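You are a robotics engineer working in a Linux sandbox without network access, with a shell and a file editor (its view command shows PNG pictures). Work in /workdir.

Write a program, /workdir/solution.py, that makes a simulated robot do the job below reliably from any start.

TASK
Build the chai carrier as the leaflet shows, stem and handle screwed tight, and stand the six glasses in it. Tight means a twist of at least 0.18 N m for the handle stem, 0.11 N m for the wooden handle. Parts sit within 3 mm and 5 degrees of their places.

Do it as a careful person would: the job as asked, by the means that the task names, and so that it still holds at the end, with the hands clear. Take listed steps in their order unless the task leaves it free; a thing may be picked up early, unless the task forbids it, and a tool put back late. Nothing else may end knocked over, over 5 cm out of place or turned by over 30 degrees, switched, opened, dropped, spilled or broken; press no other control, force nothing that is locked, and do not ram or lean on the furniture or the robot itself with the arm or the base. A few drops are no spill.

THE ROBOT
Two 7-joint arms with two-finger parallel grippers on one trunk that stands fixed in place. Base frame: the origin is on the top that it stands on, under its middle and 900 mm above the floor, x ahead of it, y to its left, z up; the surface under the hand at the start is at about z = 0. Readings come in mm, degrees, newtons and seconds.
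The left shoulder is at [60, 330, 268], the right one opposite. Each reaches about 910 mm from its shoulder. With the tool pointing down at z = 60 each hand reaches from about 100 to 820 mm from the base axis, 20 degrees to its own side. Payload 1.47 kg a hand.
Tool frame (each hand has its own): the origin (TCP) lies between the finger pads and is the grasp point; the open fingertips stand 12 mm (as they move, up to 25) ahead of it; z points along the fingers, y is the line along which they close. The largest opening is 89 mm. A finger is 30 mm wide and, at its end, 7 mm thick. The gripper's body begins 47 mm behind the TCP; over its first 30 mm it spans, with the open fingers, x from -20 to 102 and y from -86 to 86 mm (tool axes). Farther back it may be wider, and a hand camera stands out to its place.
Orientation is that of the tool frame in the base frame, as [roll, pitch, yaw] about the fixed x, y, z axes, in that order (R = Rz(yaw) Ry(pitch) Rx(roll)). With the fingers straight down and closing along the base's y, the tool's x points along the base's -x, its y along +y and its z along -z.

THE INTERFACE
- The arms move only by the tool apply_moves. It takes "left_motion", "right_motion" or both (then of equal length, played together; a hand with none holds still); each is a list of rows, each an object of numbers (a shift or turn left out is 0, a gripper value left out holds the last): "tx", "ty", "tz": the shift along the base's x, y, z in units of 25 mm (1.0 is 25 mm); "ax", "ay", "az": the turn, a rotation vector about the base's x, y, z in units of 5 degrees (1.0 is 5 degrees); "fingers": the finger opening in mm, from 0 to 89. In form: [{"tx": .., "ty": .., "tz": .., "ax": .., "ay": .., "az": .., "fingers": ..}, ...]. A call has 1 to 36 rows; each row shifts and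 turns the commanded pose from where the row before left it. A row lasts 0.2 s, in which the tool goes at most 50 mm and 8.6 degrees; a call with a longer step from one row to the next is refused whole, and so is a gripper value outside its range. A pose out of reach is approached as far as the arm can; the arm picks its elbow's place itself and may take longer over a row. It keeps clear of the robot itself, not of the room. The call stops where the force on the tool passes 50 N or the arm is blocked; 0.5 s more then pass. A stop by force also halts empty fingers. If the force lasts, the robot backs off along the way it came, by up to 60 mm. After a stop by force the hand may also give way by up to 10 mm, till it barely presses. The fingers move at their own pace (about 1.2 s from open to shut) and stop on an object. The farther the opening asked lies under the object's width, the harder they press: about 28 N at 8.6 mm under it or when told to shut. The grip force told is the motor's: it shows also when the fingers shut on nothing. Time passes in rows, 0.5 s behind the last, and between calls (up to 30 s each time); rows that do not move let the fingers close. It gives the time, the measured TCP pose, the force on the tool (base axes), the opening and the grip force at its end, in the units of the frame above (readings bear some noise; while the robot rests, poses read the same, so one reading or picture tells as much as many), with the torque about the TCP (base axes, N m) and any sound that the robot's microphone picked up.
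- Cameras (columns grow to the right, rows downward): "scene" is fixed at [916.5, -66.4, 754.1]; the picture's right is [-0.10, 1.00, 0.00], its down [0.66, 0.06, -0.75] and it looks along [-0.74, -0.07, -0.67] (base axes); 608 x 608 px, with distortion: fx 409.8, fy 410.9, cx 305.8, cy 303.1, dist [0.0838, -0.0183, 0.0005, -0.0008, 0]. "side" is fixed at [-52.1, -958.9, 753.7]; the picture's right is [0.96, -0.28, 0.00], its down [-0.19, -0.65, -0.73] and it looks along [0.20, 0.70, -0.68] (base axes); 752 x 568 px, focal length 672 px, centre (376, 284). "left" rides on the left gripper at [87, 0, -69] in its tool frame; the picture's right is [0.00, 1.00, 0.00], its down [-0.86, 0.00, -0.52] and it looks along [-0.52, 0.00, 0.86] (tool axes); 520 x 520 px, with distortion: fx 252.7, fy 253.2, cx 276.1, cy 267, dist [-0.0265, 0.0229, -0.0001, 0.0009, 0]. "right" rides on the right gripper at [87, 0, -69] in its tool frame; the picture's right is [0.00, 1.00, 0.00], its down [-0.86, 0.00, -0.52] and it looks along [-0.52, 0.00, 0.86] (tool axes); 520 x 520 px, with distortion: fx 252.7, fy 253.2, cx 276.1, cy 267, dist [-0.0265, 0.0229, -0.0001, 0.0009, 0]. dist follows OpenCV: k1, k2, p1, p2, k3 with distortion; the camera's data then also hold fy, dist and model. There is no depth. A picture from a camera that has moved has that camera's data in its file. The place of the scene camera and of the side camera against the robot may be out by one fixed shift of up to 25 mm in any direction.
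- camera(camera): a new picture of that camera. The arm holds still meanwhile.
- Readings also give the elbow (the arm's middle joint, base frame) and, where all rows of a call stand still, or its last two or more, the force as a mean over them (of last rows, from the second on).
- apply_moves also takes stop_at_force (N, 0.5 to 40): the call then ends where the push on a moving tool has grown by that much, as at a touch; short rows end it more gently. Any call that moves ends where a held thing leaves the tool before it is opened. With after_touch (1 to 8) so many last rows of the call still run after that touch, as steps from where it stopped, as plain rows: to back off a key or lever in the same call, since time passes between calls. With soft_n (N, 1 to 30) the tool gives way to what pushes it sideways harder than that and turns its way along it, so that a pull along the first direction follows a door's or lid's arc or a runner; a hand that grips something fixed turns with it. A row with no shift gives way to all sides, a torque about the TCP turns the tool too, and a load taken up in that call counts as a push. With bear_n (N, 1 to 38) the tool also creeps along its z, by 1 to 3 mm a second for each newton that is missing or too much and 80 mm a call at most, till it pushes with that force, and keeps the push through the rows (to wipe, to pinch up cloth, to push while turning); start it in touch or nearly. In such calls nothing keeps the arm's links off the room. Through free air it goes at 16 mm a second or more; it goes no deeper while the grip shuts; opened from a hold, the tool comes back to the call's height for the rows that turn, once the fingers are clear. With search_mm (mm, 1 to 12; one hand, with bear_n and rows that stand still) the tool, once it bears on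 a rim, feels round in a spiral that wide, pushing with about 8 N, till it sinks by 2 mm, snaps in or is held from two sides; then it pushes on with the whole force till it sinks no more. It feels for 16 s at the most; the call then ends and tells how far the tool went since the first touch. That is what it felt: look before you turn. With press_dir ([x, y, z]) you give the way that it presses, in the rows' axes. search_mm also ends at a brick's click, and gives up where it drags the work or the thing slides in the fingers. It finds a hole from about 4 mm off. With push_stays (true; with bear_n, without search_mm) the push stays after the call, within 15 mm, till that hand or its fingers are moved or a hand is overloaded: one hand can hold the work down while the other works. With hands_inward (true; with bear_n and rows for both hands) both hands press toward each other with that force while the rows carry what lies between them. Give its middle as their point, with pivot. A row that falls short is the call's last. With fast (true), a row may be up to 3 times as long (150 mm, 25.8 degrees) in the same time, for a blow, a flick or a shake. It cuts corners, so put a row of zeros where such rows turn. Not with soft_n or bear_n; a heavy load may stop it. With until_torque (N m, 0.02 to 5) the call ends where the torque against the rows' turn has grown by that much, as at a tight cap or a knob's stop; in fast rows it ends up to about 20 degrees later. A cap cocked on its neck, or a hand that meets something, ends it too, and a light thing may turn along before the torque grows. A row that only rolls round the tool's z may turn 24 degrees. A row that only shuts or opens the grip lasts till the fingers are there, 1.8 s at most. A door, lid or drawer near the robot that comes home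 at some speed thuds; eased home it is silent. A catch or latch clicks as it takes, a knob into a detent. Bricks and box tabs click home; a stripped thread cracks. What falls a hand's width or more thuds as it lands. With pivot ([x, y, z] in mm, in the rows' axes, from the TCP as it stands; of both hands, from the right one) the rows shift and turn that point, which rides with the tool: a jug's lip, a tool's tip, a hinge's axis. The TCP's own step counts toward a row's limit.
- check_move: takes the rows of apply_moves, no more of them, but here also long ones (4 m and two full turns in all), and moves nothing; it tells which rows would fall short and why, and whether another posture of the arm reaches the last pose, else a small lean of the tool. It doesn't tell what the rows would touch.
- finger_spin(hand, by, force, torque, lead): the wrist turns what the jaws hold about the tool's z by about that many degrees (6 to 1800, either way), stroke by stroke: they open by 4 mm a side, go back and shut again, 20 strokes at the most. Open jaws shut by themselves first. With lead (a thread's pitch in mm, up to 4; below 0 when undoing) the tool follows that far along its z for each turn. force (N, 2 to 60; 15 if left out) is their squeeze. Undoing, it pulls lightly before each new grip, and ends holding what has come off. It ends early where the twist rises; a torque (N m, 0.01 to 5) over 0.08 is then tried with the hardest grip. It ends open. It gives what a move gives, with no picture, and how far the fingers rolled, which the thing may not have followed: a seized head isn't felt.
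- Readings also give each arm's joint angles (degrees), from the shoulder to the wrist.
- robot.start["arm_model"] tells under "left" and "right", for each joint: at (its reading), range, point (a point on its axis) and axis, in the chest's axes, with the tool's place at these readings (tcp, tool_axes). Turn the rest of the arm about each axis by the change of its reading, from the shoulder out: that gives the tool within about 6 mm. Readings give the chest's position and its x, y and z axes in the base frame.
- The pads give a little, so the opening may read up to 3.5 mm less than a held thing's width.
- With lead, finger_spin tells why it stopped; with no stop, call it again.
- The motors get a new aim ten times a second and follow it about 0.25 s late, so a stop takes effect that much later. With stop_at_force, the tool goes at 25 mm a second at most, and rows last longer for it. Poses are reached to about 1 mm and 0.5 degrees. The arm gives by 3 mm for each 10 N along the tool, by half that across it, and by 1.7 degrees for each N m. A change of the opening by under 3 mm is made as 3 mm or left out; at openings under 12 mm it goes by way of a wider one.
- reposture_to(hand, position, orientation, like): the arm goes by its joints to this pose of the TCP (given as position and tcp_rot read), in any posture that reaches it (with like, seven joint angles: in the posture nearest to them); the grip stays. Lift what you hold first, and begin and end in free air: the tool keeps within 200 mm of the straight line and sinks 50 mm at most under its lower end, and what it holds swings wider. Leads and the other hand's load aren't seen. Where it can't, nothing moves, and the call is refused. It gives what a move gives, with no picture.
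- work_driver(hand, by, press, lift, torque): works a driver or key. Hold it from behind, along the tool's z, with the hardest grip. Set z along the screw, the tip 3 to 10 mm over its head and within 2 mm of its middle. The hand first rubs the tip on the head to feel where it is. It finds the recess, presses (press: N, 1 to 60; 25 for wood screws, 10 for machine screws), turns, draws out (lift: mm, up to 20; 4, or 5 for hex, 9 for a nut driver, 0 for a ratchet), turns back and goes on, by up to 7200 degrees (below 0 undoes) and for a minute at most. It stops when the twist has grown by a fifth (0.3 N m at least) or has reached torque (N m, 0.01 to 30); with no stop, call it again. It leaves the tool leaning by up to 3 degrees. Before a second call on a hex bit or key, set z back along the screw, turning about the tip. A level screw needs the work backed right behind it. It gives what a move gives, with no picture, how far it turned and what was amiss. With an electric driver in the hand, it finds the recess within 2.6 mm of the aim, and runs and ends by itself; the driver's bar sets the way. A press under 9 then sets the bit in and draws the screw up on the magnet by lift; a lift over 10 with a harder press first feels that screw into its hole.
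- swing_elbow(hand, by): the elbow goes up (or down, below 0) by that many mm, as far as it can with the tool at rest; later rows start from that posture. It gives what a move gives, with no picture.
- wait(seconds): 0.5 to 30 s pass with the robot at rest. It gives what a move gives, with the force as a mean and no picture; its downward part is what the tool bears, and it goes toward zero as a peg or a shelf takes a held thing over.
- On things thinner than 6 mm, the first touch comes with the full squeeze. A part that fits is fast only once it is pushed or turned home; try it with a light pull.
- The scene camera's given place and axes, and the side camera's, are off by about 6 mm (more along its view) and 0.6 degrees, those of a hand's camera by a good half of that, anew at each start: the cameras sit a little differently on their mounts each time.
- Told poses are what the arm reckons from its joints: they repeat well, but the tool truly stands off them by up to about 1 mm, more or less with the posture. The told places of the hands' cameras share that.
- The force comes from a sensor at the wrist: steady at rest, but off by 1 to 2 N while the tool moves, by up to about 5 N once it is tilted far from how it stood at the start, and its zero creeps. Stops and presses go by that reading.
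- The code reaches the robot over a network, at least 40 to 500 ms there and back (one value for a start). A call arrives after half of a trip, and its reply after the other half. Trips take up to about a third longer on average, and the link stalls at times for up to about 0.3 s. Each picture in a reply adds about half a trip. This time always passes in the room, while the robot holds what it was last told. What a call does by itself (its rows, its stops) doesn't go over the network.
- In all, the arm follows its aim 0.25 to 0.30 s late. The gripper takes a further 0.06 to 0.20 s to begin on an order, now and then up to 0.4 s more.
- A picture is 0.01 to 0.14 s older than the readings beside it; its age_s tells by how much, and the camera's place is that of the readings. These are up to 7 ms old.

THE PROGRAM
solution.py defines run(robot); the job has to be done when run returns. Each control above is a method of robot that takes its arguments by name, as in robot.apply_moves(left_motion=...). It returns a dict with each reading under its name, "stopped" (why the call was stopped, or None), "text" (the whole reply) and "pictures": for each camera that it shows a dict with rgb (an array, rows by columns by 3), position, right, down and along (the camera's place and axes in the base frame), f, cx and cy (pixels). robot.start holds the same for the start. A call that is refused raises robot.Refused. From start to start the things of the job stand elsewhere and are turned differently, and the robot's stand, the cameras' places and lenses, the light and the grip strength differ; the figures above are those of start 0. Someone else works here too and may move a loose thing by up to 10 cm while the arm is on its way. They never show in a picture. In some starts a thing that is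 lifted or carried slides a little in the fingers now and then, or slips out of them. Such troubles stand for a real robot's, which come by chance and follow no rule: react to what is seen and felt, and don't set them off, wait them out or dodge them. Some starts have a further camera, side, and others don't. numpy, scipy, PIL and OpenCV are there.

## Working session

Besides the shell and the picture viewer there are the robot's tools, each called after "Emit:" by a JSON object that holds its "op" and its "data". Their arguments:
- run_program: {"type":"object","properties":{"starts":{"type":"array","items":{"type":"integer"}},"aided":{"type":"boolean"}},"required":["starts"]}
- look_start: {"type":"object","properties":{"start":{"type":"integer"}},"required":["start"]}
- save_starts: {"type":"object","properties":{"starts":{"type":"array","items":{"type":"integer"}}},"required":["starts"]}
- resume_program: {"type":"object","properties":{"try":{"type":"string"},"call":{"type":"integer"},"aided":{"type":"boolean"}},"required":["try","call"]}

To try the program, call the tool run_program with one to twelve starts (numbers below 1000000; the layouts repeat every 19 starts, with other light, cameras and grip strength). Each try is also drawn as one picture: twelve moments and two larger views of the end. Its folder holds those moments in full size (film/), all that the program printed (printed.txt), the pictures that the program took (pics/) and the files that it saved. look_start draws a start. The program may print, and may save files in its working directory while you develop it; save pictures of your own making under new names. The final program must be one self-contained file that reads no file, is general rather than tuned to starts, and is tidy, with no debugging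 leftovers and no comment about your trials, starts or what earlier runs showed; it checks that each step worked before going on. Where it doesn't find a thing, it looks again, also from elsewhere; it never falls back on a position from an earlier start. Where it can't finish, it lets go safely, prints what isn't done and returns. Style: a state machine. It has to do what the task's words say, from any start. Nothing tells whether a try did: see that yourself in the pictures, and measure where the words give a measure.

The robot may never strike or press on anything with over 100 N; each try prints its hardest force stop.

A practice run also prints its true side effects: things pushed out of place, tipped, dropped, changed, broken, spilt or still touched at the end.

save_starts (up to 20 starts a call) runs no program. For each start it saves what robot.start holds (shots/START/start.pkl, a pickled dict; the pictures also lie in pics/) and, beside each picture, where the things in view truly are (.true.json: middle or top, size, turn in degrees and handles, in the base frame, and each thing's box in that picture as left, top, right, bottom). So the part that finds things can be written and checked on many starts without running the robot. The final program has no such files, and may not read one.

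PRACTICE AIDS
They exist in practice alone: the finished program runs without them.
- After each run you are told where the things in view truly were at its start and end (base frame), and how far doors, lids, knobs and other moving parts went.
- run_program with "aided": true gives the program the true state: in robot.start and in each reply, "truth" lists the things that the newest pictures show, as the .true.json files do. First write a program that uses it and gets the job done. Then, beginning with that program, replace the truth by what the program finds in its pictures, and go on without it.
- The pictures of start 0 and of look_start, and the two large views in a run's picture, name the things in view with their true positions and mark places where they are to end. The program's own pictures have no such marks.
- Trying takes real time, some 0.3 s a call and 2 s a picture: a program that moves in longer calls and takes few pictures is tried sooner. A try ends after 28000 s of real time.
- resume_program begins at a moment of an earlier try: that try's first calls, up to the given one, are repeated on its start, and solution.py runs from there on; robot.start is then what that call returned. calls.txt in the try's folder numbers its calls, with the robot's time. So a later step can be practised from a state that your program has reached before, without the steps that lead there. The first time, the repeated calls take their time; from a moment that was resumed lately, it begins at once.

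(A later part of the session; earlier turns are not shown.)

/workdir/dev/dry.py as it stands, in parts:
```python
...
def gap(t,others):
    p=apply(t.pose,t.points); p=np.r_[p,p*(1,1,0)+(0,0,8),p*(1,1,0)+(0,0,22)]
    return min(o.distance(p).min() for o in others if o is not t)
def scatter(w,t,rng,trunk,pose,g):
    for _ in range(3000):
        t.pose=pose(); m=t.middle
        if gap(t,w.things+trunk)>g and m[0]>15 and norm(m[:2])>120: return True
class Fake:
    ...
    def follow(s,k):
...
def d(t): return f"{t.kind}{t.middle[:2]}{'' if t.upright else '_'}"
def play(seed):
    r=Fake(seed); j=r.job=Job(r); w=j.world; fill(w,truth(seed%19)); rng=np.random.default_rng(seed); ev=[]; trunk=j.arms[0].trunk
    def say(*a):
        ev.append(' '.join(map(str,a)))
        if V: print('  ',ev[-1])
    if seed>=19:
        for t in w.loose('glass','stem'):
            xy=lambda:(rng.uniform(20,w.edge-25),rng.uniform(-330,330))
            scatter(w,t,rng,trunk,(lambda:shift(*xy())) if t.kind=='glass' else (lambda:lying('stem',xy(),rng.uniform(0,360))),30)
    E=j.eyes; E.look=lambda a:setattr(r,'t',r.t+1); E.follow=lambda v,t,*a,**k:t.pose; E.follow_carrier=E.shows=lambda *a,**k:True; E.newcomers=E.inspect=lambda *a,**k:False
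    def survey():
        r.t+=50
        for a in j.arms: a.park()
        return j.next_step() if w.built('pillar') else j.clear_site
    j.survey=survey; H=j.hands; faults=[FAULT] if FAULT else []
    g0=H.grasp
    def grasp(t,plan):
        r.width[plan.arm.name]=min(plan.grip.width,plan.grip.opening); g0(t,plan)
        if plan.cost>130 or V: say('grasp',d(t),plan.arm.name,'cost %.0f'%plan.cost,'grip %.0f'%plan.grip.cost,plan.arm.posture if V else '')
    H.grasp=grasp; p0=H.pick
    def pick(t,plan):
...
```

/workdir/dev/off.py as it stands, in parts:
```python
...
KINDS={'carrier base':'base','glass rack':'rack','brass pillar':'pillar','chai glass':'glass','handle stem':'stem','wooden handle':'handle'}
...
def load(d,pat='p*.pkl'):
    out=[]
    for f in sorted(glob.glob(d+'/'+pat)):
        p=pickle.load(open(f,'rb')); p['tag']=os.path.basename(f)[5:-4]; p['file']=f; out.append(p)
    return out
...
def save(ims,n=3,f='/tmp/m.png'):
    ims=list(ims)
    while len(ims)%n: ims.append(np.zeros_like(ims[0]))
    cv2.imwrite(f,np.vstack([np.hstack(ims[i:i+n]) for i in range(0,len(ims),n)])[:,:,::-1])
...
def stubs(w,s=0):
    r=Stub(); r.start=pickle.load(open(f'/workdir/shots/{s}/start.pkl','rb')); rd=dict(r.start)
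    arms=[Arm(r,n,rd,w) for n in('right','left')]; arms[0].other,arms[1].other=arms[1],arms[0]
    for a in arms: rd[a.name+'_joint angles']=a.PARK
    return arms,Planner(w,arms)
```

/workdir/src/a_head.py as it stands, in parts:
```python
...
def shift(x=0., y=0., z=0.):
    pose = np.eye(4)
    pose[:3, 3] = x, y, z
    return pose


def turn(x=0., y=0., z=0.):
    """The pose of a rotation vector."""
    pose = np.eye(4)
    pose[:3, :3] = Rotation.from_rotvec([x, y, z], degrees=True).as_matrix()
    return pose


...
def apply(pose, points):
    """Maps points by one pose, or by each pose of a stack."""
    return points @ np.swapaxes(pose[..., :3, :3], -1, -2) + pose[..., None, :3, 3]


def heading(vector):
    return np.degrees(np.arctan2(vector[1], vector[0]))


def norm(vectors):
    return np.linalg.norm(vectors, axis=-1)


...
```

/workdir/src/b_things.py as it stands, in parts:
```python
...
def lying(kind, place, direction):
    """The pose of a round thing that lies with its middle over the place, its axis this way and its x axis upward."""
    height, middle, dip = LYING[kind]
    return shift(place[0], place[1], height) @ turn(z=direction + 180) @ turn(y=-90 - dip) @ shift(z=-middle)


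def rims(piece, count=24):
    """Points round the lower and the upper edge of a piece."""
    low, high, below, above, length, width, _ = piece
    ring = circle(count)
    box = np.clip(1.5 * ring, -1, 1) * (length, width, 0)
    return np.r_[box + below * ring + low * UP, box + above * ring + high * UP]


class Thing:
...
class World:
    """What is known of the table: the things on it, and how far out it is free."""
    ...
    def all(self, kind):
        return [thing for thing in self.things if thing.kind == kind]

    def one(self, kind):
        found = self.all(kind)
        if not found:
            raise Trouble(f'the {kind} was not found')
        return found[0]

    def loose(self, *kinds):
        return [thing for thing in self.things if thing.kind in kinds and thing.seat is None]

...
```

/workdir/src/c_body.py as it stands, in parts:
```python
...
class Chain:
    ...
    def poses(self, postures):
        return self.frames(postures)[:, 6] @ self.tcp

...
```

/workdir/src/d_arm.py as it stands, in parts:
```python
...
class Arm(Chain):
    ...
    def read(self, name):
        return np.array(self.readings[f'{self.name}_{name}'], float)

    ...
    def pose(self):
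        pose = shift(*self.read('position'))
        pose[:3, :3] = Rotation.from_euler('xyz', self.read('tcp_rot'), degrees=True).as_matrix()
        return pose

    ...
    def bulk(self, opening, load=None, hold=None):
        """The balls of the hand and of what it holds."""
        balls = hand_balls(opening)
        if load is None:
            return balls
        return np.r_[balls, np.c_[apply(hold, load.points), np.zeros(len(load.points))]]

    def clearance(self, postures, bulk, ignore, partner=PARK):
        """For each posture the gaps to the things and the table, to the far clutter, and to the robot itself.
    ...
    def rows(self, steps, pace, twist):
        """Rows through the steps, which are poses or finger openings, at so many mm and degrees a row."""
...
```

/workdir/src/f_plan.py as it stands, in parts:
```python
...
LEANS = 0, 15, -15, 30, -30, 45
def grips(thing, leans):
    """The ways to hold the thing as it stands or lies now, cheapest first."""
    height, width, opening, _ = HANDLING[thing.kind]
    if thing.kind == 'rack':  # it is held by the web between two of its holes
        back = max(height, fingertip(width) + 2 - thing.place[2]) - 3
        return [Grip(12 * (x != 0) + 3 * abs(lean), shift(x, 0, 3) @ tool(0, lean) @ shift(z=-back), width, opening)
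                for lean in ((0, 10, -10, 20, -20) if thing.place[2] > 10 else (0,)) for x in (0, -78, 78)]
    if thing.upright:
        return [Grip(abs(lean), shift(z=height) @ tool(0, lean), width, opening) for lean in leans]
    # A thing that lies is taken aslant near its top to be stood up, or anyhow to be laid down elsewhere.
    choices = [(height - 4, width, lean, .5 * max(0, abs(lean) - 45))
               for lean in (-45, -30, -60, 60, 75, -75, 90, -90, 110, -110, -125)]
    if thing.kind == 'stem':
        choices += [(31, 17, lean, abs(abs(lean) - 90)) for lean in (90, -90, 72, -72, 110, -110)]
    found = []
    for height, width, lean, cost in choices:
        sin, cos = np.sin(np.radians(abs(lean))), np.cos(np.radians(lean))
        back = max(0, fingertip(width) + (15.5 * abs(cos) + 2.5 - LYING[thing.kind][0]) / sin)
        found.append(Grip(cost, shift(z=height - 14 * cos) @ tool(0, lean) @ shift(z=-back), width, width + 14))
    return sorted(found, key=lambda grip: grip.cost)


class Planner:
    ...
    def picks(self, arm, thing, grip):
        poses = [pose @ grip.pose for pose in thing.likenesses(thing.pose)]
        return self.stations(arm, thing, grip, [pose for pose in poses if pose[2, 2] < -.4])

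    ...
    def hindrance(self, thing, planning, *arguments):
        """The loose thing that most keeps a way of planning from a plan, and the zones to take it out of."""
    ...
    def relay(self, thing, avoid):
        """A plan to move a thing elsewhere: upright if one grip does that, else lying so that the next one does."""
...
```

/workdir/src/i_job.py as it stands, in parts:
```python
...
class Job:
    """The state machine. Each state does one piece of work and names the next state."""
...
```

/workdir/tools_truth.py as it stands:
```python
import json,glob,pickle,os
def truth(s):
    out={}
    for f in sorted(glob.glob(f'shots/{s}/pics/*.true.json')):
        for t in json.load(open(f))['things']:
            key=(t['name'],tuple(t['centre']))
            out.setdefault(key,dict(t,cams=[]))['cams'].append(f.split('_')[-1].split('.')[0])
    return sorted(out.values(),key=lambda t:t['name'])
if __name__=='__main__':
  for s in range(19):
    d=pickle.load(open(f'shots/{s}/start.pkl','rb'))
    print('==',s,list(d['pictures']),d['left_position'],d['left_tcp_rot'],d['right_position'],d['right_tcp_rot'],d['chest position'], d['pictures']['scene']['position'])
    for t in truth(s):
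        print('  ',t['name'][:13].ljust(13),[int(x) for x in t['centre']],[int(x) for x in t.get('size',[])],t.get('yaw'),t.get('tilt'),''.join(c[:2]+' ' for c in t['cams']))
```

```bash
cd /workdir && export OMP_NUM_THREADS=1 OPENBLAS_NUM_THREADS=1; python - <<'E'
s=open('dev/dry.py').read()
s=s.replace("""    if seed>=19:
""","""    if seed>=19:
        movable=w.loose('glass','stem'); w.things=[t for t in w.things if t not in movable]; b=w.one('base'); B=b.pose.copy()
        def bp():
            P=shift(rng.uniform(190,310),B[1,3]+rng.uniform(-30,60))@turn(z=rng.choice([0,90,90])+rng.normal()*12)
            return P if apply(P,b.points)[:,0].max()<w.edge-30 else shift(-999)
        if not scatter(w,b,rng,trunk,bp,6): b.pose=B
        for t in movable: t.pose=shift(2000); w.things.append(t)
""")
s=s.replace("    p=apply(t.pose,t.points); p=np.r_[p,","    p=apply(t.pose,np.concatenate([rims(q,96) for q in t.pieces])); p=np.r_[p,")
open('dev/dry.py','w').write(s)
E
(timeout 570 python dev/dry.py 19:45 > /tmp/a.txt 2>&1 &  timeout 570 python dev/dry.py 45:70 > /tmp/b.txt 2>&1; wait); cat /tmp/a.txt /tmp/b.txt | cut -c1-330
```

```text
19 OK  sim 809 cpu 24 put base[ 252. -135.]; put stem[365. 180.]_; put stem[215.  75.]  
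20 OK  sim 818 cpu 21 put stem[395.  75.]; put handle[410.  75.]  
21 OK  sim 848 cpu 21 put base[ 278. -180.]; put stem[320.  45.]_; put stem[305. 150.]  
22 OK  sim 786 cpu 20 put stem[260. 195.]; put handle[290. 225.]  
23 OK  sim 818 cpu 20 grasp stem[ 146. -224.]_ right cost 190 grip 40 ; put stem[ 320. -195.]_; put stem[ 260. -195.]  
24 OK  sim 827 cpu 24 put stem[410. -60.]_; put stem[260. 150.]; put handle[260. 180.]  
25 OK  sim 806 cpu 16 put base[ 233. -128.]; put stem[410.  30.]  
26 OK  sim 854 cpu 32 put glass[275. -30.]; put glass[110. -60.]; put stem[410.  15.]_; put stem[365.  45.]  
27 OK  sim 742 cpu 17 put base[ 286. -199.]; put stem[230. 135.]  
28 OK  sim 805 cpu 22 put stem[305.  90.]_; put stem[230.  30.]  
29 OK  sim 810 cpu 16 put base[ 289. -201.]; grasp stem[ 49. 116.]_ left cost 220 grip 22 ; put stem[ 140. -120.]_; put stem[125.  90.]  
30 OK  sim 774 cpu 19 put stem[155.  60.]_; put stem[125.  30.]  
31 OK  sim 774 cpu 21 put stem[245. 180.]_; put stem[140.  90.]  
32 OK  sim 770 cpu 19 put stem[260. 165.]_; put stem[230. 135.]  
33 OK  sim 775 cpu 18 put stem[410.  15.]_; put stem[410.  60.]  
34 OK  sim 885 cpu 23 put base[214. -54.]; put stem[290. 120.] ['the right hand cannot get there', 'the right hand cannot get there'] 
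35 OK  sim 755 cpu 16 put stem[395.  75.]  
36 OK  sim 803 cpu 19 put base[ 296. -216.]; put stem[245.  15.]_; put stem[290.  15.]  
37 OK  sim 811 cpu 18 put stem[335. 240.]_; put stem[110.  45.]  
38 OK  sim 782 cpu 19 put base[ 272. -184.]; put stem[290. 225.]_; put stem[125.  90.]  
39 OK  sim 809 cpu 21 put stem[110.  90.]; put handle[290. 225.]  
40 OK  sim 720 cpu 14 put stem[245.  15.]  
41 OK  sim 829 cpu 27 put stem[ 335. -150.]_; put stem[ 275. -150.]; put handle[125. -90.]  
42 OK  sim 771 cpu 18 put stem[110. -60.]  
43 OK  sim 821 cpu 28 put glass[110.  90.]; put stem[230. 135.]; put handle[245. 165.]  
44 OK  sim 786 cpu 19 put stem[110.  90.]_; put stem[185. 120.]  
45 OK  sim 760 cpu 16 put base[ 271. -174.]; put stem[140.  30.]; grasp glass[234. 304.] left cost 141 grip 15   
46 FAIL sim 264 cpu 13  ['no grip moves the stem', 'no grip moves the stem', 'no grip moves the stem', 'no grip moves the stem', 'no grip moves the stem'] Not done: pillar (4), rack (1), stem (1), glass (6), handle (1), tightening the stem, tightening the handle
47 OK  sim 795 cpu 17 put base[ 303. -213.]; put stem[185.  15.]  
48 OK  sim 782 cpu 18 put base[ 297. -215.]; put stem[140. -30.]  
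49 OK  sim 776 cpu 16 put base[ 270. -172.]; put stem[140.  30.]  
50 OK  sim 858 cpu 28 put glass[410.  15.]; put glass[410. 150.]; put stem[290. 120.]_; put stem[260. 120.]  
51 FAIL sim 265 cpu 12  ['no grip moves the stem', 'no grip moves the stem', 'no grip moves the stem', 'no grip moves the stem', 'no grip moves the stem'] Not done: pillar (4), rack (1), stem (1), glass (6), handle (1), tightening the stem, tightening the handle
52 OK  sim 830 cpu 21 put stem[380. 135.]_; put stem[110.  90.]  
53 OK  sim 787 cpu 22 put stem[245. 150.]_; put stem[230. 135.]  
54 OK  sim 777 cpu 18 put stem[335. 105.]  
55 OK  sim 870 cpu 21 put stem[350. 120.]_; put base[ 262. -162.]; put stem[335. 105.]  
56 OK  sim 733 cpu 13 put stem[380. -15.]  
57 OK  sim 738 cpu 15 put stem[215.  30.]  
58 OK  sim 841 cpu 26 put stem[395.  45.]_; put stem[410.  60.]; put handle[410. -30.]  
59 OK  sim 831 cpu 19 put base[ 285. -194.]; put stem[215.  30.]_; put stem[260.  60.]  
60 OK  sim 906 cpu 32 put glass[365. 165.]; put glass[410.  90.]; grasp stem[ 32. 154.]_ left cost 207 grip 32 ; put stem[410. -45.]_; put stem[395. -60.]; put handle[275. 210.]  
61 OK  sim 769 cpu 13 put stem[410. -75.]  
62 OK  sim 826 cpu 28 put stem[410. -75.]_; put stem[110.  45.]; put handle[275. 210.]  
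63 OK  sim 747 cpu 17 put stem[320. 165.]  
64 OK  sim 787 cpu 18 put base[ 289. -196.]; put stem[110. -90.]  
65 OK  sim 789 cpu 25 put glass[140. -75.]; put stem[230. 135.]  
66 OK  sim 764 cpu 16 put stem[395.  90.]  
67 OK  sim 800 cpu 16 put base[ 298. -218.]; put stem[125. -90.]  
68 OK  sim 771 cpu 16 put base[ 260. -149.]; put stem[260. 150.]  
69 OK  sim 950 cpu 33 put base[ 284. -183.]; put glass[410.  60.]; put glass[410.   0.]; put glass[410. 105.]; put glass[350. 210.]; put stem[155. 105.]  
```

```bash
cd /workdir && export OMP_NUM_THREADS=1 OPENBLAS_NUM_THREADS=1; cat > /tmp/p.py <<'E'
__name__='x'
exec(open('/workdir/dev/dry.py').read())
kind=sys.argv[1]; w=World(); w.edge=455; arms,P=stubs(w)
print('    ',*['%4d'%y for y in range(-420,1,30)])
for x in range(200,-30,-30):
    row=[]
    for y in range(-420,1,30):
        n=0; dirs=(0,45,90,135) if kind!='stand' else (0,)
        for a in dirs:
            t=Thing(kind,lying(kind,(x,y),a)) if kind!='stand' else Thing('glass',shift(x,y)); w.things=[t]
            if gap(t,arms[0].trunk)<0: n=None; break
            n+=any(P.picks(arm,t,g) for g in grips(t,LEANS) for arm in arms)
        row.append('   #' if n is None else '%4d'%n)
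    print('%4d'%x,*row)
E
(python /tmp/p.py stem > /tmp/a.txt & python /tmp/p.py stand > /tmp/b.txt;  wait); cat /tmp/a.txt /tmp/b.txt; V=1 python dev/dry.py 34 | tail -12 | cut -c1-200;  cat > /tmp/q.py <<'E'
__name__='x'
exec(open('/workdir/dev/dry.py').read())
for s in (46,51):
    j=play(s); t=j.world.one('stem'); print(t.middle,heading(t.pose[:,2]),j.world.one('base').pose[:2],[g.place for g in j.world.all('glass')])
E
python /tmp/q.py | cut -c1-200
```

```text
     -420 -390 -360 -330 -300 -270 -240 -210 -180 -150 -120  -90  -60  -30    0
 200    4    4    4    4    4    4    4    4    4    4    4    4    4    4    4
 170    4    2    2    2    3    3    4    4    4    4    4    4    4    4    4
 140    2    #    #    #    #    #    4    4    4    4    4    4    4    4    4
 110    #    #    #    #    #    #    #    4    4    4    4    4    4    3    4
  80    #    #    #    #    #    #    #    4    4    4    4    4    3    #    #
  50    #    #    #    #    #    #    #    3    4    4    4    4    #    #    #
  20    #    #    #    #    #    #    #    2    4    4    4    4    #    #    #
 -10    0    #    #    #    #    #    3    4    4    4    4    #    #    #    #
     -420 -390 -360 -330 -300 -270 -240 -210 -180 -150 -120  -90  -60  -30    0
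 200    1    1    1    1    1    1    1    1    1    1    1    1    1    1    1
 170    1    1    1    1    1    1    1    1    1    1    1    1    1    1    1
 140    1    1    #    #    #    1    1    1    1    1    1    1    1    1    1
 110    1    #    #    #    #    #    1    1    1    1    1    1    1    1    1
  80    1    #    #    #    #    #    1    1    1    1    1    1    1    #    #
  50    #    #    #    #    #    #    #    1    1    1    1    1    1    #    #
  20    1    #    #    #    #    #    1    1    1    1    1    1    #    #    #
 -10    1    1    #    #    #    1    1    1    1    1    1    1    #    #    #
   grasp glass[218. 190.] left cost 35 grip 0 [ 71. -49. -42. 176. -40.  52.  -7.]
   put glass[ 289. -103.]
   grasp glass[393. 117.] left cost 16 grip 0 [ 33.   1.  -0. 144.   0.  35. -27.]
   put glass[296. -15.]
   grasp glass[380. 264.] left cost 16 grip 0 [ 12. -11.  -0. 157.   0.  34.  57.]
   put glass[140.  -4.]
   grasp glass[233. 306.] left cost 42 grip 15 [  6. -34.  -0. 172.   2.  56.   5.]
   put glass[133. -92.]
   grasp handle[ 429. -452.] right cost 35 grip 0 [-18.   5.  -0. 146.   0.  29. 162.]
   screw room handle right 105 255
   put handle[214. -54.]
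34 OK  sim 885 cpu 27  ['the right hand cannot get there', 'the right hand cannot get there'] 
46 FAIL sim 264 cpu 16  ['no grip moves the stem', 'no grip moves the stem', 'no grip moves the stem', 'no grip moves the stem', 'no grip moves the stem'] Not done: pillar (4), rack (1), stem (1), gla
[ 126. -216.   13.] -163.72756204592247 [[  -0.   -1.    0.  299.]
 [   1.   -0.    0. -220.]] [array([277., 182.,   0.]), array([380.,  -1.,   0.]), array([  23., -210.,    0.]), array([281., -14.,   0.]), array([ 43., 154.,   0.]), array([274., 324.,   0.])]
51 FAIL sim 265 cpu 14  ['no grip moves the stem', 'no grip moves the stem', 'no grip moves the stem', 'no grip moves the stem', 'no grip moves the stem'] Not done: pillar (4), rack (1), stem (1), gla
[ 32. 210.  13.] 29.119584279863474 [[ -0.  -1.   0. 303.]
 [  1.  -0.   0. -93.]] [array([350., 154.,   0.]), array([ 83., 164.,   0.]), array([185., 324.,   0.]), array([247.,  94.,   0.]), array([422.,  18.,   0.]), array([  29., -127.,    0.])]
```

```bash
cd /workdir && export OMP_NUM_THREADS=1 OPENBLAS_NUM_THREADS=1; cat > /tmp/q.py <<'E'
__name__='x'
exec(open('/workdir/dev/dry.py').read())
Job.MOST_TROUBLES=0
for s in (46,51):
    j=play(s); t=j.world.one('stem'); P=j.planner; w=j.world
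    print([(round(g.cost),a.name,round(p[0].cost)) for g in grips(t,()) for a in j.arms for p in [P.picks(a,t,g)] if p])
    h=P.hindrance(t,P.relay,()); print(h and d(h[0]))
    if h: print(P.relay(h[0],h[1]) is not None, P.hindrance(h[0],P.relay,h[1]))
    w.things=[x for x in w.things if x.kind!='glass']; print([(round(g.cost),a.name,round(p[0].cost),p[0].posture) for g in grips(t,()) for a in j.arms for p in [P.picks(a,t,g)] if p])
E
python /tmp/q.py | cut -c1-400
cat > /tmp/p.py <<'E'
__name__='x'
exec(open('/workdir/dev/dry.py').read())
r0=Arm.route; n=[0]
def route(s,goal,detour):
    t=time.time()
    try: return r0(s,goal,detour)
    except Refusal:
        Q=np.linspace(s.posture,goal,12); print('  ','ROUTE',s.name,s.load and s.load.kind,s.posture,goal,s.pose[:3,3],s.poses(Q[-1:])[0][:3,3],'\n',s.clearance(Q,s.bulk(s.opening,s.load,s.hold),[s.load],s.other.posture).T); n[0]+=1
        if n[0]>1: raise KeyboardInterrupt
        raise
Arm.route=route
c0=Arm.reaches
def reaches(s,pose):
    r=c0(s,pose)
    if not r:
        a,q,w,ok=s.robot.follow({s.name+'_motion':s.rows([pose],30,8)[0]}); print('  ','SHORT',s.name,s.load and s.load.kind,s.posture,q,s.poses(q[None])[0][:3,3],pose[:3,3],pose[:3,2].round(2)*100,s.clearance(q[None],s.bulk(w),[])); n[0]+=1
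        if n[0]>2: raise KeyboardInterrupt
    return r
Arm.reaches=reaches
for s in sys.argv[1:]:
    n[0]=0; print('==',s)
    try: play(int(s))
    except KeyboardInterrupt: pass
E
cp /tmp/p.py dev/why.py; python dev/why.py 34 | cut -c1-200
```

```text
46 FAIL sim 264 cpu 16  ['no grip moves the stem', 'no grip moves the stem', 'no grip moves the stem', 'no grip moves the stem', 'no grip moves the stem'] Not done: pillar (4), rack (1), stem (1), glass (6), handle (1), tightening the stem, tightening the handle
[]
None
[]
51 FAIL sim 265 cpu 14  ['no grip moves the stem', 'no grip moves the stem', 'no grip moves the stem', 'no grip moves the stem', 'no grip moves the stem'] Not done: pillar (4), rack (1), stem (1), glass (6), handle (1), tightening the stem, tightening the handle
[]
None
[]
== 34
   ROUTE right None [ 61. -29.  -0. 149.  -0.  60.   5.] [101.  26.  22. 103. -64.  91. 134.] [214. -54. 200.] [ -1. 190. 200.] 
 [[ 50.  50.  50.  50.  50.  50.  50.  50.  50.  50.  50.  50.]
 [ 50.  50.  50.  50.  50.  50.  50.  50.  50.  50.  50.  50.]
 [ 51.  51.  51.  46.  11. -11. -19. -42. -46. -35.  -8.  15.]]
   ROUTE right None [-88. -30.   0. 125.   0.  85.   0.] [119.  24.   0. 104. -57.  85. 131.] [  71. -653.  348.] [ -1. 190. 200.] 
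 [[ 50.  50.  50.  50.  50.  50.  50.  50.  50.  50.  50.  50.]
 [ 50.  50.  50.  50.  31.  -6. -21.   3.  50.  50.  50.  50.]
 [ 51.  51.  51.  51.  51.  51.  51.  51.  51. -49. -66.  15.]]
```

```bash
cd /workdir && export OMP_NUM_THREADS=1 OPENBLAS_NUM_THREADS=1; sed -i 's/for lean in (90, -90, 72, -72, 110, -110)\]/for lean in (90, -90, 75, -75, 105, -105, 60, -60, 120, -120)]/' src/f_plan.py; (F=glass timeout 570 python dev/dry.py 0:19 > /tmp/a.txt 2>&1 &  F=pillar timeout 570 python dev/dry.py 0:19 > /tmp/b.txt 2>&1; wait); cat /tmp/a.txt /tmp/b.txt | sed 's/put stem[^;]*;//g; s/put base[^;]*;//' | cut -c1-300
```

```text
0 OK  sim 960 cpu 28   DROP glass[423. -44.]_; put glass[305. 105.]_; put glass[305.  30.] ['dropped'] 
1 OK  sim 947 cpu 22   DROP glass[ 281. -168.]_; put glass[230. 150.]; put handle[275. 165.] ['dropped'] 
2 FAIL sim 293 cpu 5 DROP glass[ 424. -299.]_ ['dropped', 'no grip moves the glass', 'no grip moves the glass', 'no grip moves the glass', 'no grip moves the glass'] Not done: pillar (4), rack (1), stem (1), glass (6), handle (1), tightening the stem, tightening the handle
3 FAIL sim 875 cpu 26   DROP glass[ 80. -93.]_ ['dropped', 'no grip moves the glass', 'no grip moves the glass', 'no grip moves the glass', 'no grip moves the glass'] Not done: glass (1), handle (1), tightening the handle
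4 OK  sim 889 cpu 21   DROP glass[248. 172.]_; put glass[290. 150.] ['dropped'] 
5 OK  sim 925 cpu 25   DROP glass[295. 284.]_; put glass[305. 135.]; put handle[260. 165.] ['dropped'] 
6 OK  sim 790 cpu 18  put stem[215. 105.]  
7 OK  sim 966 cpu 22   DROP glass[147.  -4.]_; put glass[305. 105.]_; put glass[245. 165.] ['dropped'] 
8 OK  sim 802 cpu 20   put stem[110. -90.]  
9 OK  sim 959 cpu 20   DROP glass[428.  91.]_; put glass[335.  60.]_; put glass[230.  30.] ['dropped'] 
10 FAIL sim 869 cpu 17   DROP glass[ 129. -269.]_ ['dropped', 'no grip moves the glass', 'no grip moves the glass', 'no grip moves the glass', 'no grip moves the glass'] Not done: glass (1), handle (1), tightening the handle
11 FAIL sim 838 cpu 18   DROP glass[ 474. -119.]_ ['dropped', 'no grip moves the glass', 'no grip moves the glass', 'no grip moves the glass', 'no grip moves the glass'] Not done: glass (1), handle (1), tightening the handle
12 OK  sim 928 cpu 24 grasp stem[ 148. -223.]_ right cost 154 grip 30 ;   DROP glass[ 409. -189.]_; put glass[305. 105.]_; put glass[245. 165.] ['dropped'] 
13 OK  sim 912 cpu 20   DROP glass[218. 316.]_; put glass[320. 135.] ['dropped'] 
14 OK  sim 779 cpu 23  put stem[110. -90.]  
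15 OK  sim 904 cpu 22  DROP glass[ 46. 173.]_; grasp glass[ 46. 173.]_ left cost 181 grip 40 ; put glass[260. 150.]_; put glass[305. 135.] ['dropped'] 
16 OK  sim 946 cpu 25   DROP glass[277. 126.]_; put glass[320. 135.]_; put glass[245. 165.] ['dropped'] 
17 FAIL sim 849 cpu 19   DROP glass[341. -55.]_ ['dropped', 'no grip moves the glass', 'no grip moves the glass', 'no grip moves the glass', 'no grip moves the glass'] Not done: glass (1), handle (1), tightening the handle
18 OK  sim 936 cpu 23 put glass[305.  45.];   DROP glass[237. 105.]_; put glass[185.  90.] ['dropped'] 
0 OK  sim 849 cpu 23   DROP pillar[ 374. -447.]_ ['dropped'] 
1 OK  sim 964 cpu 23   DROP pillar[ 281. -168.]_; grasp pillar[ 281. -168.]_ left cost 135 grip 22 ; put pillar[410. -75.]_; put handle[275. 165.] ['dropped'] 
2 OK  sim 881 cpu 16 put glass[260.  60.];   DROP pillar[ 311. -455.]_ ['dropped'] 
3 OK  sim 919 cpu 29   DROP pillar[430. -87.]_; put handle[305. 240.] ['dropped'] 
4 FAIL sim 476 cpu 17   DROP pillar[ 474. -381.]_ ['dropped', 'no grip moves the pillar', 'no grip moves the pillar', 'no grip moves the pillar', 'no grip moves the pillar'] Not done: pillar (1), rack (1), stem (1), glass (6), handle (1), tightening the stem, tightening the handle
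5 OK  sim 887 cpu 24   DROP pillar[ 472. -420.]_; put handle[305. 135.] ['dropped'] 
6 OK  sim 790 cpu 18  put stem[215. 105.]  
7 FAIL sim 494 cpu 14   DROP pillar[ 370. -496.]_ ['dropped', 'no grip moves the pillar', 'no grip moves the pillar', 'no grip moves the pillar', 'no grip moves the pillar'] Not done: pillar (1), rack (1), stem (1), glass (6), handle (1), tightening the stem, tightening the handle
8 OK  sim 802 cpu 20   put stem[110. -90.]  
9 OK  sim 838 cpu 16   DROP pillar[ 358. -485.]_ ['dropped'] 
10 FAIL sim 488 cpu 10   DROP pillar[ 178. -281.]_ ['dropped', 'no grip moves the pillar', 'no grip moves the pillar', 'no grip moves the pillar', 'no grip moves the pillar'] Not done: pillar (1), rack (1), stem (1), glass (6), handle (1), tightening the stem, tightening the handle
11 FAIL sim 488 cpu 12   DROP pillar[ 397. -346.]_ ['dropped', 'no grip moves the pillar', 'no grip moves the pillar', 'no grip moves the pillar', 'no grip moves the pillar'] Not done: pillar (1), rack (1), stem (1), glass (6), handle (1), tightening the stem, tightening the handle
12 FAIL sim 506 cpu 16 grasp stem[ 148. -223.]_ right cost 154 grip 30 ;   DROP pillar[ 158. -221.]_ ['dropped', 'no grip moves the pillar', 'no grip moves the pillar', 'no grip moves the pillar', 'no grip moves the pillar'] Not done: pillar (1), rack (1), stem (1), glass (6), handle (1), tightening
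13 FAIL sim 476 cpu 15   DROP pillar[ 474. -375.]_ ['dropped', 'no grip moves the pillar', 'no grip moves the pillar', 'no grip moves the pillar', 'no grip moves the pillar'] Not done: pillar (1), rack (1), stem (1), glass (6), handle (1), tightening the stem, tightening the handle
14 OK  sim 779 cpu 22  put stem[110. -90.]  
15 OK  sim 848 cpu 20  DROP pillar[ 342. -339.]_ ['dropped'] 
16 FAIL sim 513 cpu 17   DROP pillar[ 474. -327.]_ ['dropped', 'no grip moves the pillar', 'no grip moves the pillar', 'no grip moves the pillar', 'no grip moves the pillar'] Not done: pillar (1), rack (1), stem (1), glass (6), handle (1), tightening the stem, tightening the handle
17 OK  sim 840 cpu 20   DROP pillar[ 301. -591.]_ ['dropped'] 
18 FAIL sim 549 cpu 18 put glass[305.  45.];   DROP pillar[ 374. -296.]_ ['dropped', 'no grip moves the pillar', 'no grip moves the pillar', 'no grip moves the pillar', 'no grip moves the pillar'] Not done: pillar (1), rack (1), stem (1), glass (6), handle (1), tightening the stem, tightening the ha
```

```bash
cd /workdir && ls runs/023_start4/ | tr '\n' ' ' | cut -c1-1500; cat dev/v8.py dev/v9.py dev/v10.py; cat > /tmp/p.py <<'E'
exec(open('/workdir/dev/off.py').read())
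ims=[]
for f in sys.argv[1:]:
    p=pickle.load(open(glob.glob('/workdir/runs/'+f+'*.pkl')[0],'rb')); ims.append(p['rgb'])
save(ims,3)
E
cp /tmp/p.py dev/show.py; grep -n "picture" runs/023_start4/log.txt | sed -n '22,50p' | tr '\n' ' '
```

```text
calls.txt film film.png log.txt moves.txt p000_sweep.pkl p001_sweep.pkl p002_sweep.pkl p003_circle_base.pkl p004_circle_base.pkl p005_circle_base.pkl p006_sweep.pkl p007_sweep.pkl p008_sweep.pkl p009_circle_base.pkl p010_circle_base.pkl p011_circle_base.pkl p012_grasp.pkl p013_carry.pkl p014_confirm.pkl p015_grasp.pkl p016_carry.pkl p017_confirm.pkl p018_grasp.pkl p019_carry.pkl p020_confirm.pkl p021_grasp.pkl p022_carry.pkl p023_confirm.pkl p024_grasp.pkl p025_carry.pkl p026_confirm.pkl p027_grasp.pkl p028_carry.pkl p029_grasp.pkl p030_carry.pkl p031_grasp.pkl p032_carry.pkl p033_insert.pkl p034_grasp.pkl p035_carry.pkl p036_confirm.pkl p037_grasp.pkl p038_carry.pkl p039_confirm.pkl p040_grasp.pkl p041_carry.pkl p042_confirm.pkl p043_grasp.pkl p044_carry.pkl p045_confirm.pkl p046_grasp.pkl p047_carry.pkl p048_confirm.pkl p049_grasp.pkl p050_carry.pkl p051_confirm.pkl p052_grasp.pkl p053_carry.pkl p054_grasp.pkl p055_carry.pkl p056_carry.pkl p057_sweep.pkl p058_sweep.pkl p059_sweep.pkl p060_sweep.pkl p061_sweep.pkl p062_sweep.pkl p063_grasp.pkl p064_carry.pkl p065_carry.pkl p066_sweep.pkl p067_sweep.pkl p068_sweep.pkl p069_sweep.pkl p070_sweep.pkl p071_sweep.pkl p072_grasp.pkl p073_carry.pkl p074_carry.pkl p075_sweep.pkl p076_sweep.pkl p077_sweep.pkl p078_sweep.pkl p079_sweep.pkl p080_sweep.pkl p081_grasp.pkl p082_carry.pkl p083_carry.pkl p084_sweep.pkl p085_sweep.pkl p086_sweep.pkl p087_sweep.pkl p088_sweep.pkl p089_sweep.pkl p090_grasp.pkl p091_carry.pkl pics printed.txt so
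exec(open('/workdir/dev/off.py').read())
arms={n:FakeArm(n) for n in('left','right')}
ims=[]
for f in sys.argv[1:]:
    p=pickle.load(open(glob.glob('/workdir/runs/'+f+'*.pkl')[0],'rb')); a=arms[p['arm']]; a.mount=p['mount']
    v=mkview(p,arms); p['rgb']=(255*(p['rgb']/255.)**.6).astype(np.uint8)
    th=[Thing(p['load'],p['tool']@p['hold'])] if p['load'] else []
    im=draw(v,th,held=True,s=3); ev=draw(v,th,img=v.evidence[SHAPES[p['load']][0][6]],held=True,s=3)
    ims+=[im[720:1500,610:1040],ev[720:1500,610:1040]]
save(ims,6)
exec(open('/workdir/dev/off.py').read())
arms={n:FakeArm(n) for n in('left','right')}
E=Eyes(None,None,None)
for f in sorted(glob.glob('/workdir/runs/'+sys.argv[1]+'*/p*.pkl')):
    if not('carry' in f or 'insert' in f): continue
    p=pickle.load(open(f,'rb')); a=arms[p['arm']]; a.mount=p['mount']
    if p['hold'][2,2]>-.99 : continue
    v=mkview(p,arms); th=Thing(p['load'],p['tool']@p['hold'])
    t=min([t for t in v.truth if t.kind==th.kind],key=lambda t:norm(t.middle-th.middle))
    t0=time.time(); r=E.inspect(v)
    print(f[14:],p['load'],'true',t.middle-th.middle,r,(a.pose@a.hold-th.pose)[:3,3],'%.2f'%(time.time()-t0))
# v10.py file... : picture with the true outlines, and evidence maps
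exec(open('/workdir/dev/off.py').read())
arms={n:FakeArm(n) for n in('left','right')}
ims=[]; mats=sys.argv[1].split(',')
for f in sys.argv[2:]:
    p=pickle.load(open(glob.glob('/workdir/runs/'+f+'*.pkl')[0],'rb')); a=arms[p['arm']]; a.mount=p['mount']
    v=mkview(p,arms); p['rgb']=(255*(p['rgb']/255.)**.7).astype(np.uint8)
    ims.append(draw(v,[],s=2)[100:900,150:950])
    ims+=[draw(v,[t for t in v.truth if SHAPES[t.kind][0][6]==m],img=v.evidence[m],s=2)[100:900,150:950] for m in mats if m]
save(ims,3)
92: 297.7   picture 33 insert 99: 373.9   picture 34 grasp 102: 386.5   picture 35 carry 106: 395.8   picture 36 confirm 112: 399.1   picture 37 grasp 115: 413.0   picture 38 carry 119: 422.2   picture 39 confirm 124: 427.5   picture 40 grasp 127: 440.1   picture 41 carry 131: 449.4   picture 42 confirm 137: 453.1   picture 43 grasp 140: 466.6   picture 44 carry 144: 475.8   picture 45 confirm 149: 486.4   picture 46 grasp 152: 500.4   picture 47 carry 156: 509.7   picture 48 confirm 162: 515.2   picture 49 grasp 165: 532.0   picture 50 carry 169: 541.5   picture 51 confirm 175: 554.5   picture 52 grasp 178: 572.0   picture 53 carry 184: 583.9   picture 54 grasp 187: 596.2   picture 55 carry 192: 600.5   picture 56 carry 201: 659.5   picture 63 grasp 204: 671.6   picture 64 carry 209: 676.6   picture 65 carry 218: 735.4   picture 72 grasp 221: 748.0   picture 73 carry 
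```

```bash
cd /workdir && python dev/v10.py pine,glass 023_start4/p036 023_start4/p051 023_start4/p055 && python -c "
import cv2; im=cv2.imread('/tmp/m.png'); cv2.imwrite('/tmp/m.png',cv2.resize(im,None,fx=.75,fy=.75,interpolation=cv2.INTER_AREA))"
```

```text
(no output)
```

View /tmp/m.png

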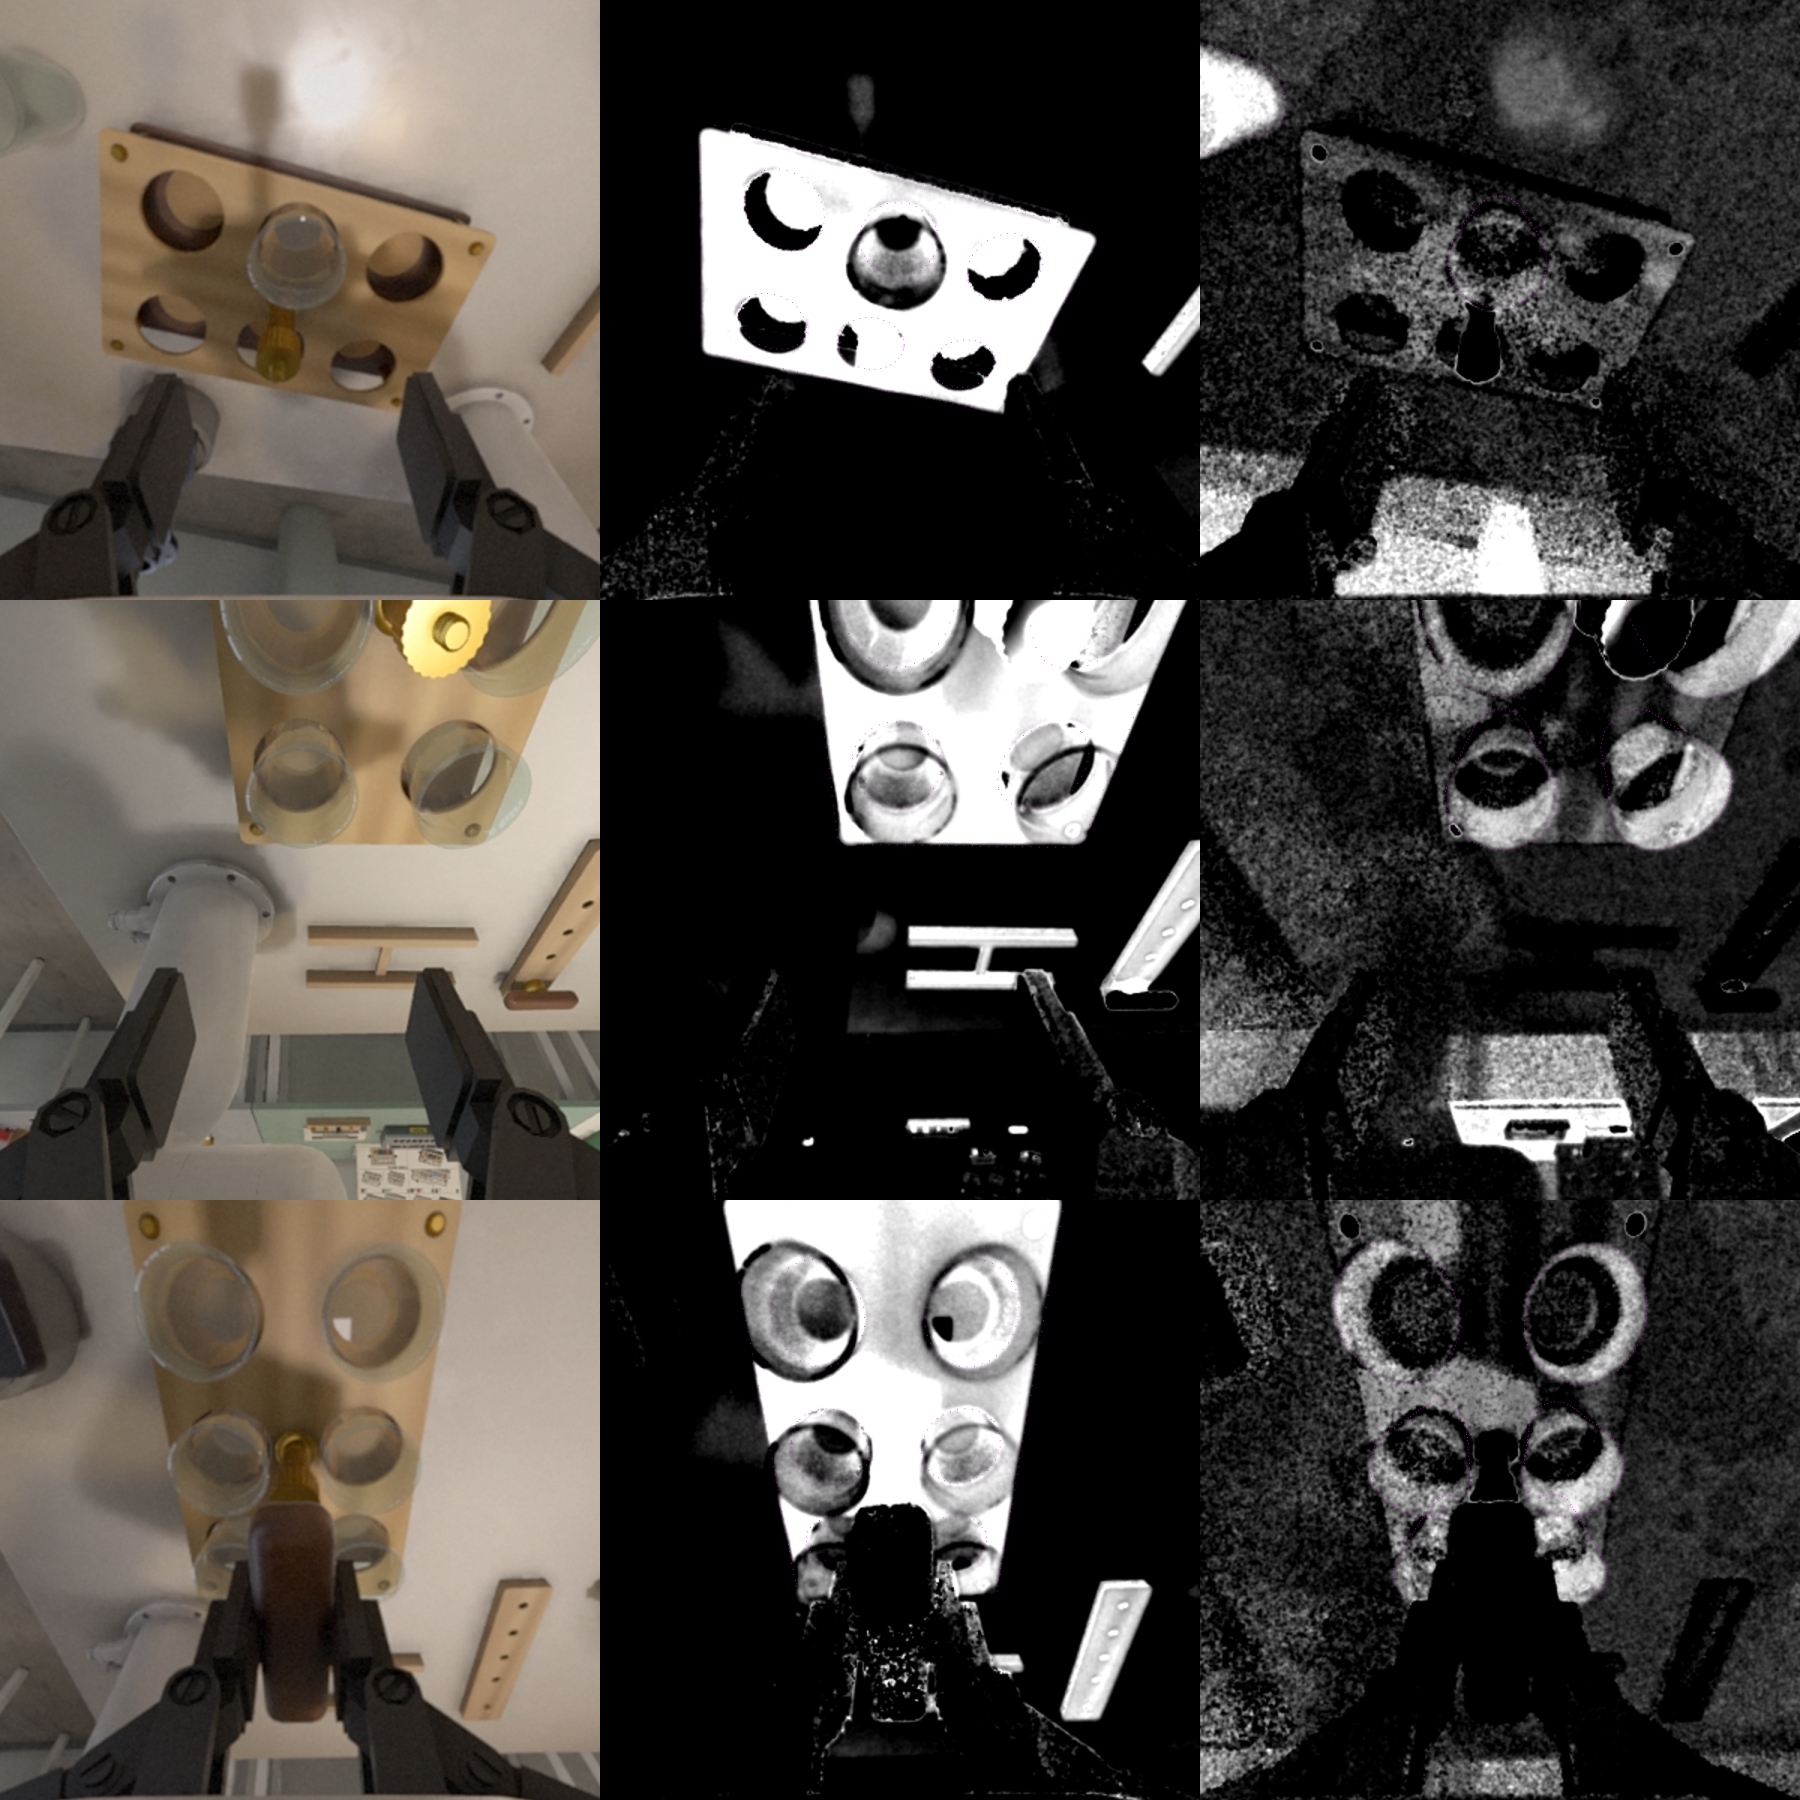

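```bash
cd /workdir && cat > /tmp/p.py <<'E'
exec(open('/workdir/dev/off.py').read())
import collections
N=collections.Counter()
for d in sorted(glob.glob('/workdir/runs/02[23]_*')):
    h0=None
    for p in load(d):
        if p['tag']=='grasp': h0=None
        if not p['load'] or not p['truth']: continue
        if h0 is None: h0=p['hold']; N[p['load']]+=1
        k=p['load']; th=Thing(k,p['tool']@h0); ts=[t for t in p['truth'] if KINDS.get(t['name'])==k]
        if not ts: continue
        t=min(ts,key=lambda t:norm(t['centre']-th.middle)); e=(t['centre']-th.middle)@p['tool'][:3,:3]; tl=t['tilt']-np.degrees(np.arccos(np.clip(th.pose[2,2],-1,1)))
        if norm(e)>2.8 or abs(tl)>1.9: print(p['file'][14:-4],k,e,'tilt %.0f'%tl,'w',p['w'],'lean %.0f'%np.degrees(np.arccos(-h0[2,2].clip(-1,1))))
print(N)
E
python /tmp/p.py
```

```text
022_start2/p079_carry pillar [ 0.8 -0.   0.2] tilt 179 w 13.6 lean 75
022_start2/p080_carry pillar [ 1.1 -0.5  0.2] tilt 176 w 13.6 lean 75
023_start1/p026_carry rack [-1.2  1.5 13.7] tilt 13 w 31.9 lean 0
023_start1/p027_carry rack [-0.8  0.9 13.2] tilt 13 w 31.9 lean 0
023_start1/p054_carry handle [ 3.5  0.  -0.4] tilt -0 w 23.9 lean 0
023_start1/p055_carry handle [4.1 0.4 0.4] tilt -0 w 23.9 lean 0
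023_start1/p056_carry handle [4.3 0.4 0.4] tilt -0 w 23.9 lean 0
023_start1/p064_carry handle [ 3.9 -0.4 -0.2] tilt 1 w 23.9 lean 0
023_start1/p065_carry handle [ 3.7  0.3 -0.5] tilt -0 w 23.9 lean 0
023_start1/p066_carry handle [3.7 0.3 0.1] tilt -0 w 23.9 lean 0
023_start1/p074_carry handle [ 3.1 -0.6  0.8] tilt -0 w 23.9 lean 0
023_start1/p075_carry handle [ 3.6  0.8 -0.4] tilt 1 w 23.9 lean 0
023_start1/p076_carry handle [ 3.5  0.6 -0.5] tilt 1 w 23.9 lean 0
023_start1/p091_carry handle [ 4.  -0.6 -0.2] tilt -0 w 23.9 lean 0
023_start4/p055_carry handle [ 3.2  0.1 -0.4] tilt -0 w 24.0 lean 0
023_start4/p056_carry handle [ 3.1 -0.1 -1.5] tilt -0 w 24.0 lean 0
023_start4/p074_carry handle [3.  0.3 0.2] tilt -0 w 24.0 lean 0
023_start4/p082_carry handle [ 3.3  0.6 -0.5] tilt -0 w 24.0 lean 0
023_start4/p083_carry handle [ 3.1  0.6 -0.4] tilt 1 w 24.0 lean 0
023_start5/p036_carry glass [-1.4  3.2  0.8] tilt 4 w 55.7 lean 0
023_start5/p037_carry glass [-1.7  3.6  0.5] tilt 4 w 55.7 lean 0
023_start5/p055_carry handle [ 4.  -0.2  0.2] tilt -0 w 24.0 lean 15
023_start5/p056_carry handle [4.2 0.3 0. ] tilt -0 w 24.0 lean 15
023_start5/p058_carry handle [1.8 0.5 5.2] tilt 2 w 24.0 lean 0
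023_start5/p059_carry handle [1.8 0.8 4.3] tilt 2 w 24.0 lean 0
023_start5/p060_carry handle [1.5 0.5 5.2] tilt 1 w 24.0 lean 0
023_start6/p036_carry stem [-0.7  0.3 13.1] tilt -0 w 24.9 lean 0
023_start6/p037_carry stem [-0.7  0.2 13.2] tilt -0 w 24.9 lean 0
023_start6/p054_carry glass [-3.5  0.7  0.7] tilt -0 w 56.8 lean 0
023_start6/p064_carry handle [1.4 0.7 2.6] tilt -0 w 24.1 lean 0
023_start6/p065_insert handle [1.6 0.8 2.4] tilt 4 w 24.1 lean 0
023_start6/p066_insert handle [2.2 0.6 2.8] tilt 4 w 24.1 lean 0
023_start7/p032_carry stem [ 1.4 -0.9  3.5] tilt -0 w 24.4 lean 0
023_start7/p033_carry stem [ 1.5 -0.2  3.7] tilt -0 w 24.4 lean 0
023_start8/p053_carry handle [ 2.6 -0.6 -0.8] tilt -0 w 24.0 lean 0
023_start8/p054_insert handle [ 3.  -0.3  0.4] tilt -0 w 24.0 lean 0
023_start9/p034_insert rack [-0.1 -0.3  5.6] tilt -0 w 41.9 lean 0
Counter({'glass': 117, 'pillar': 61, 'stem': 25, 'handle': 20, 'rack': 11})
```

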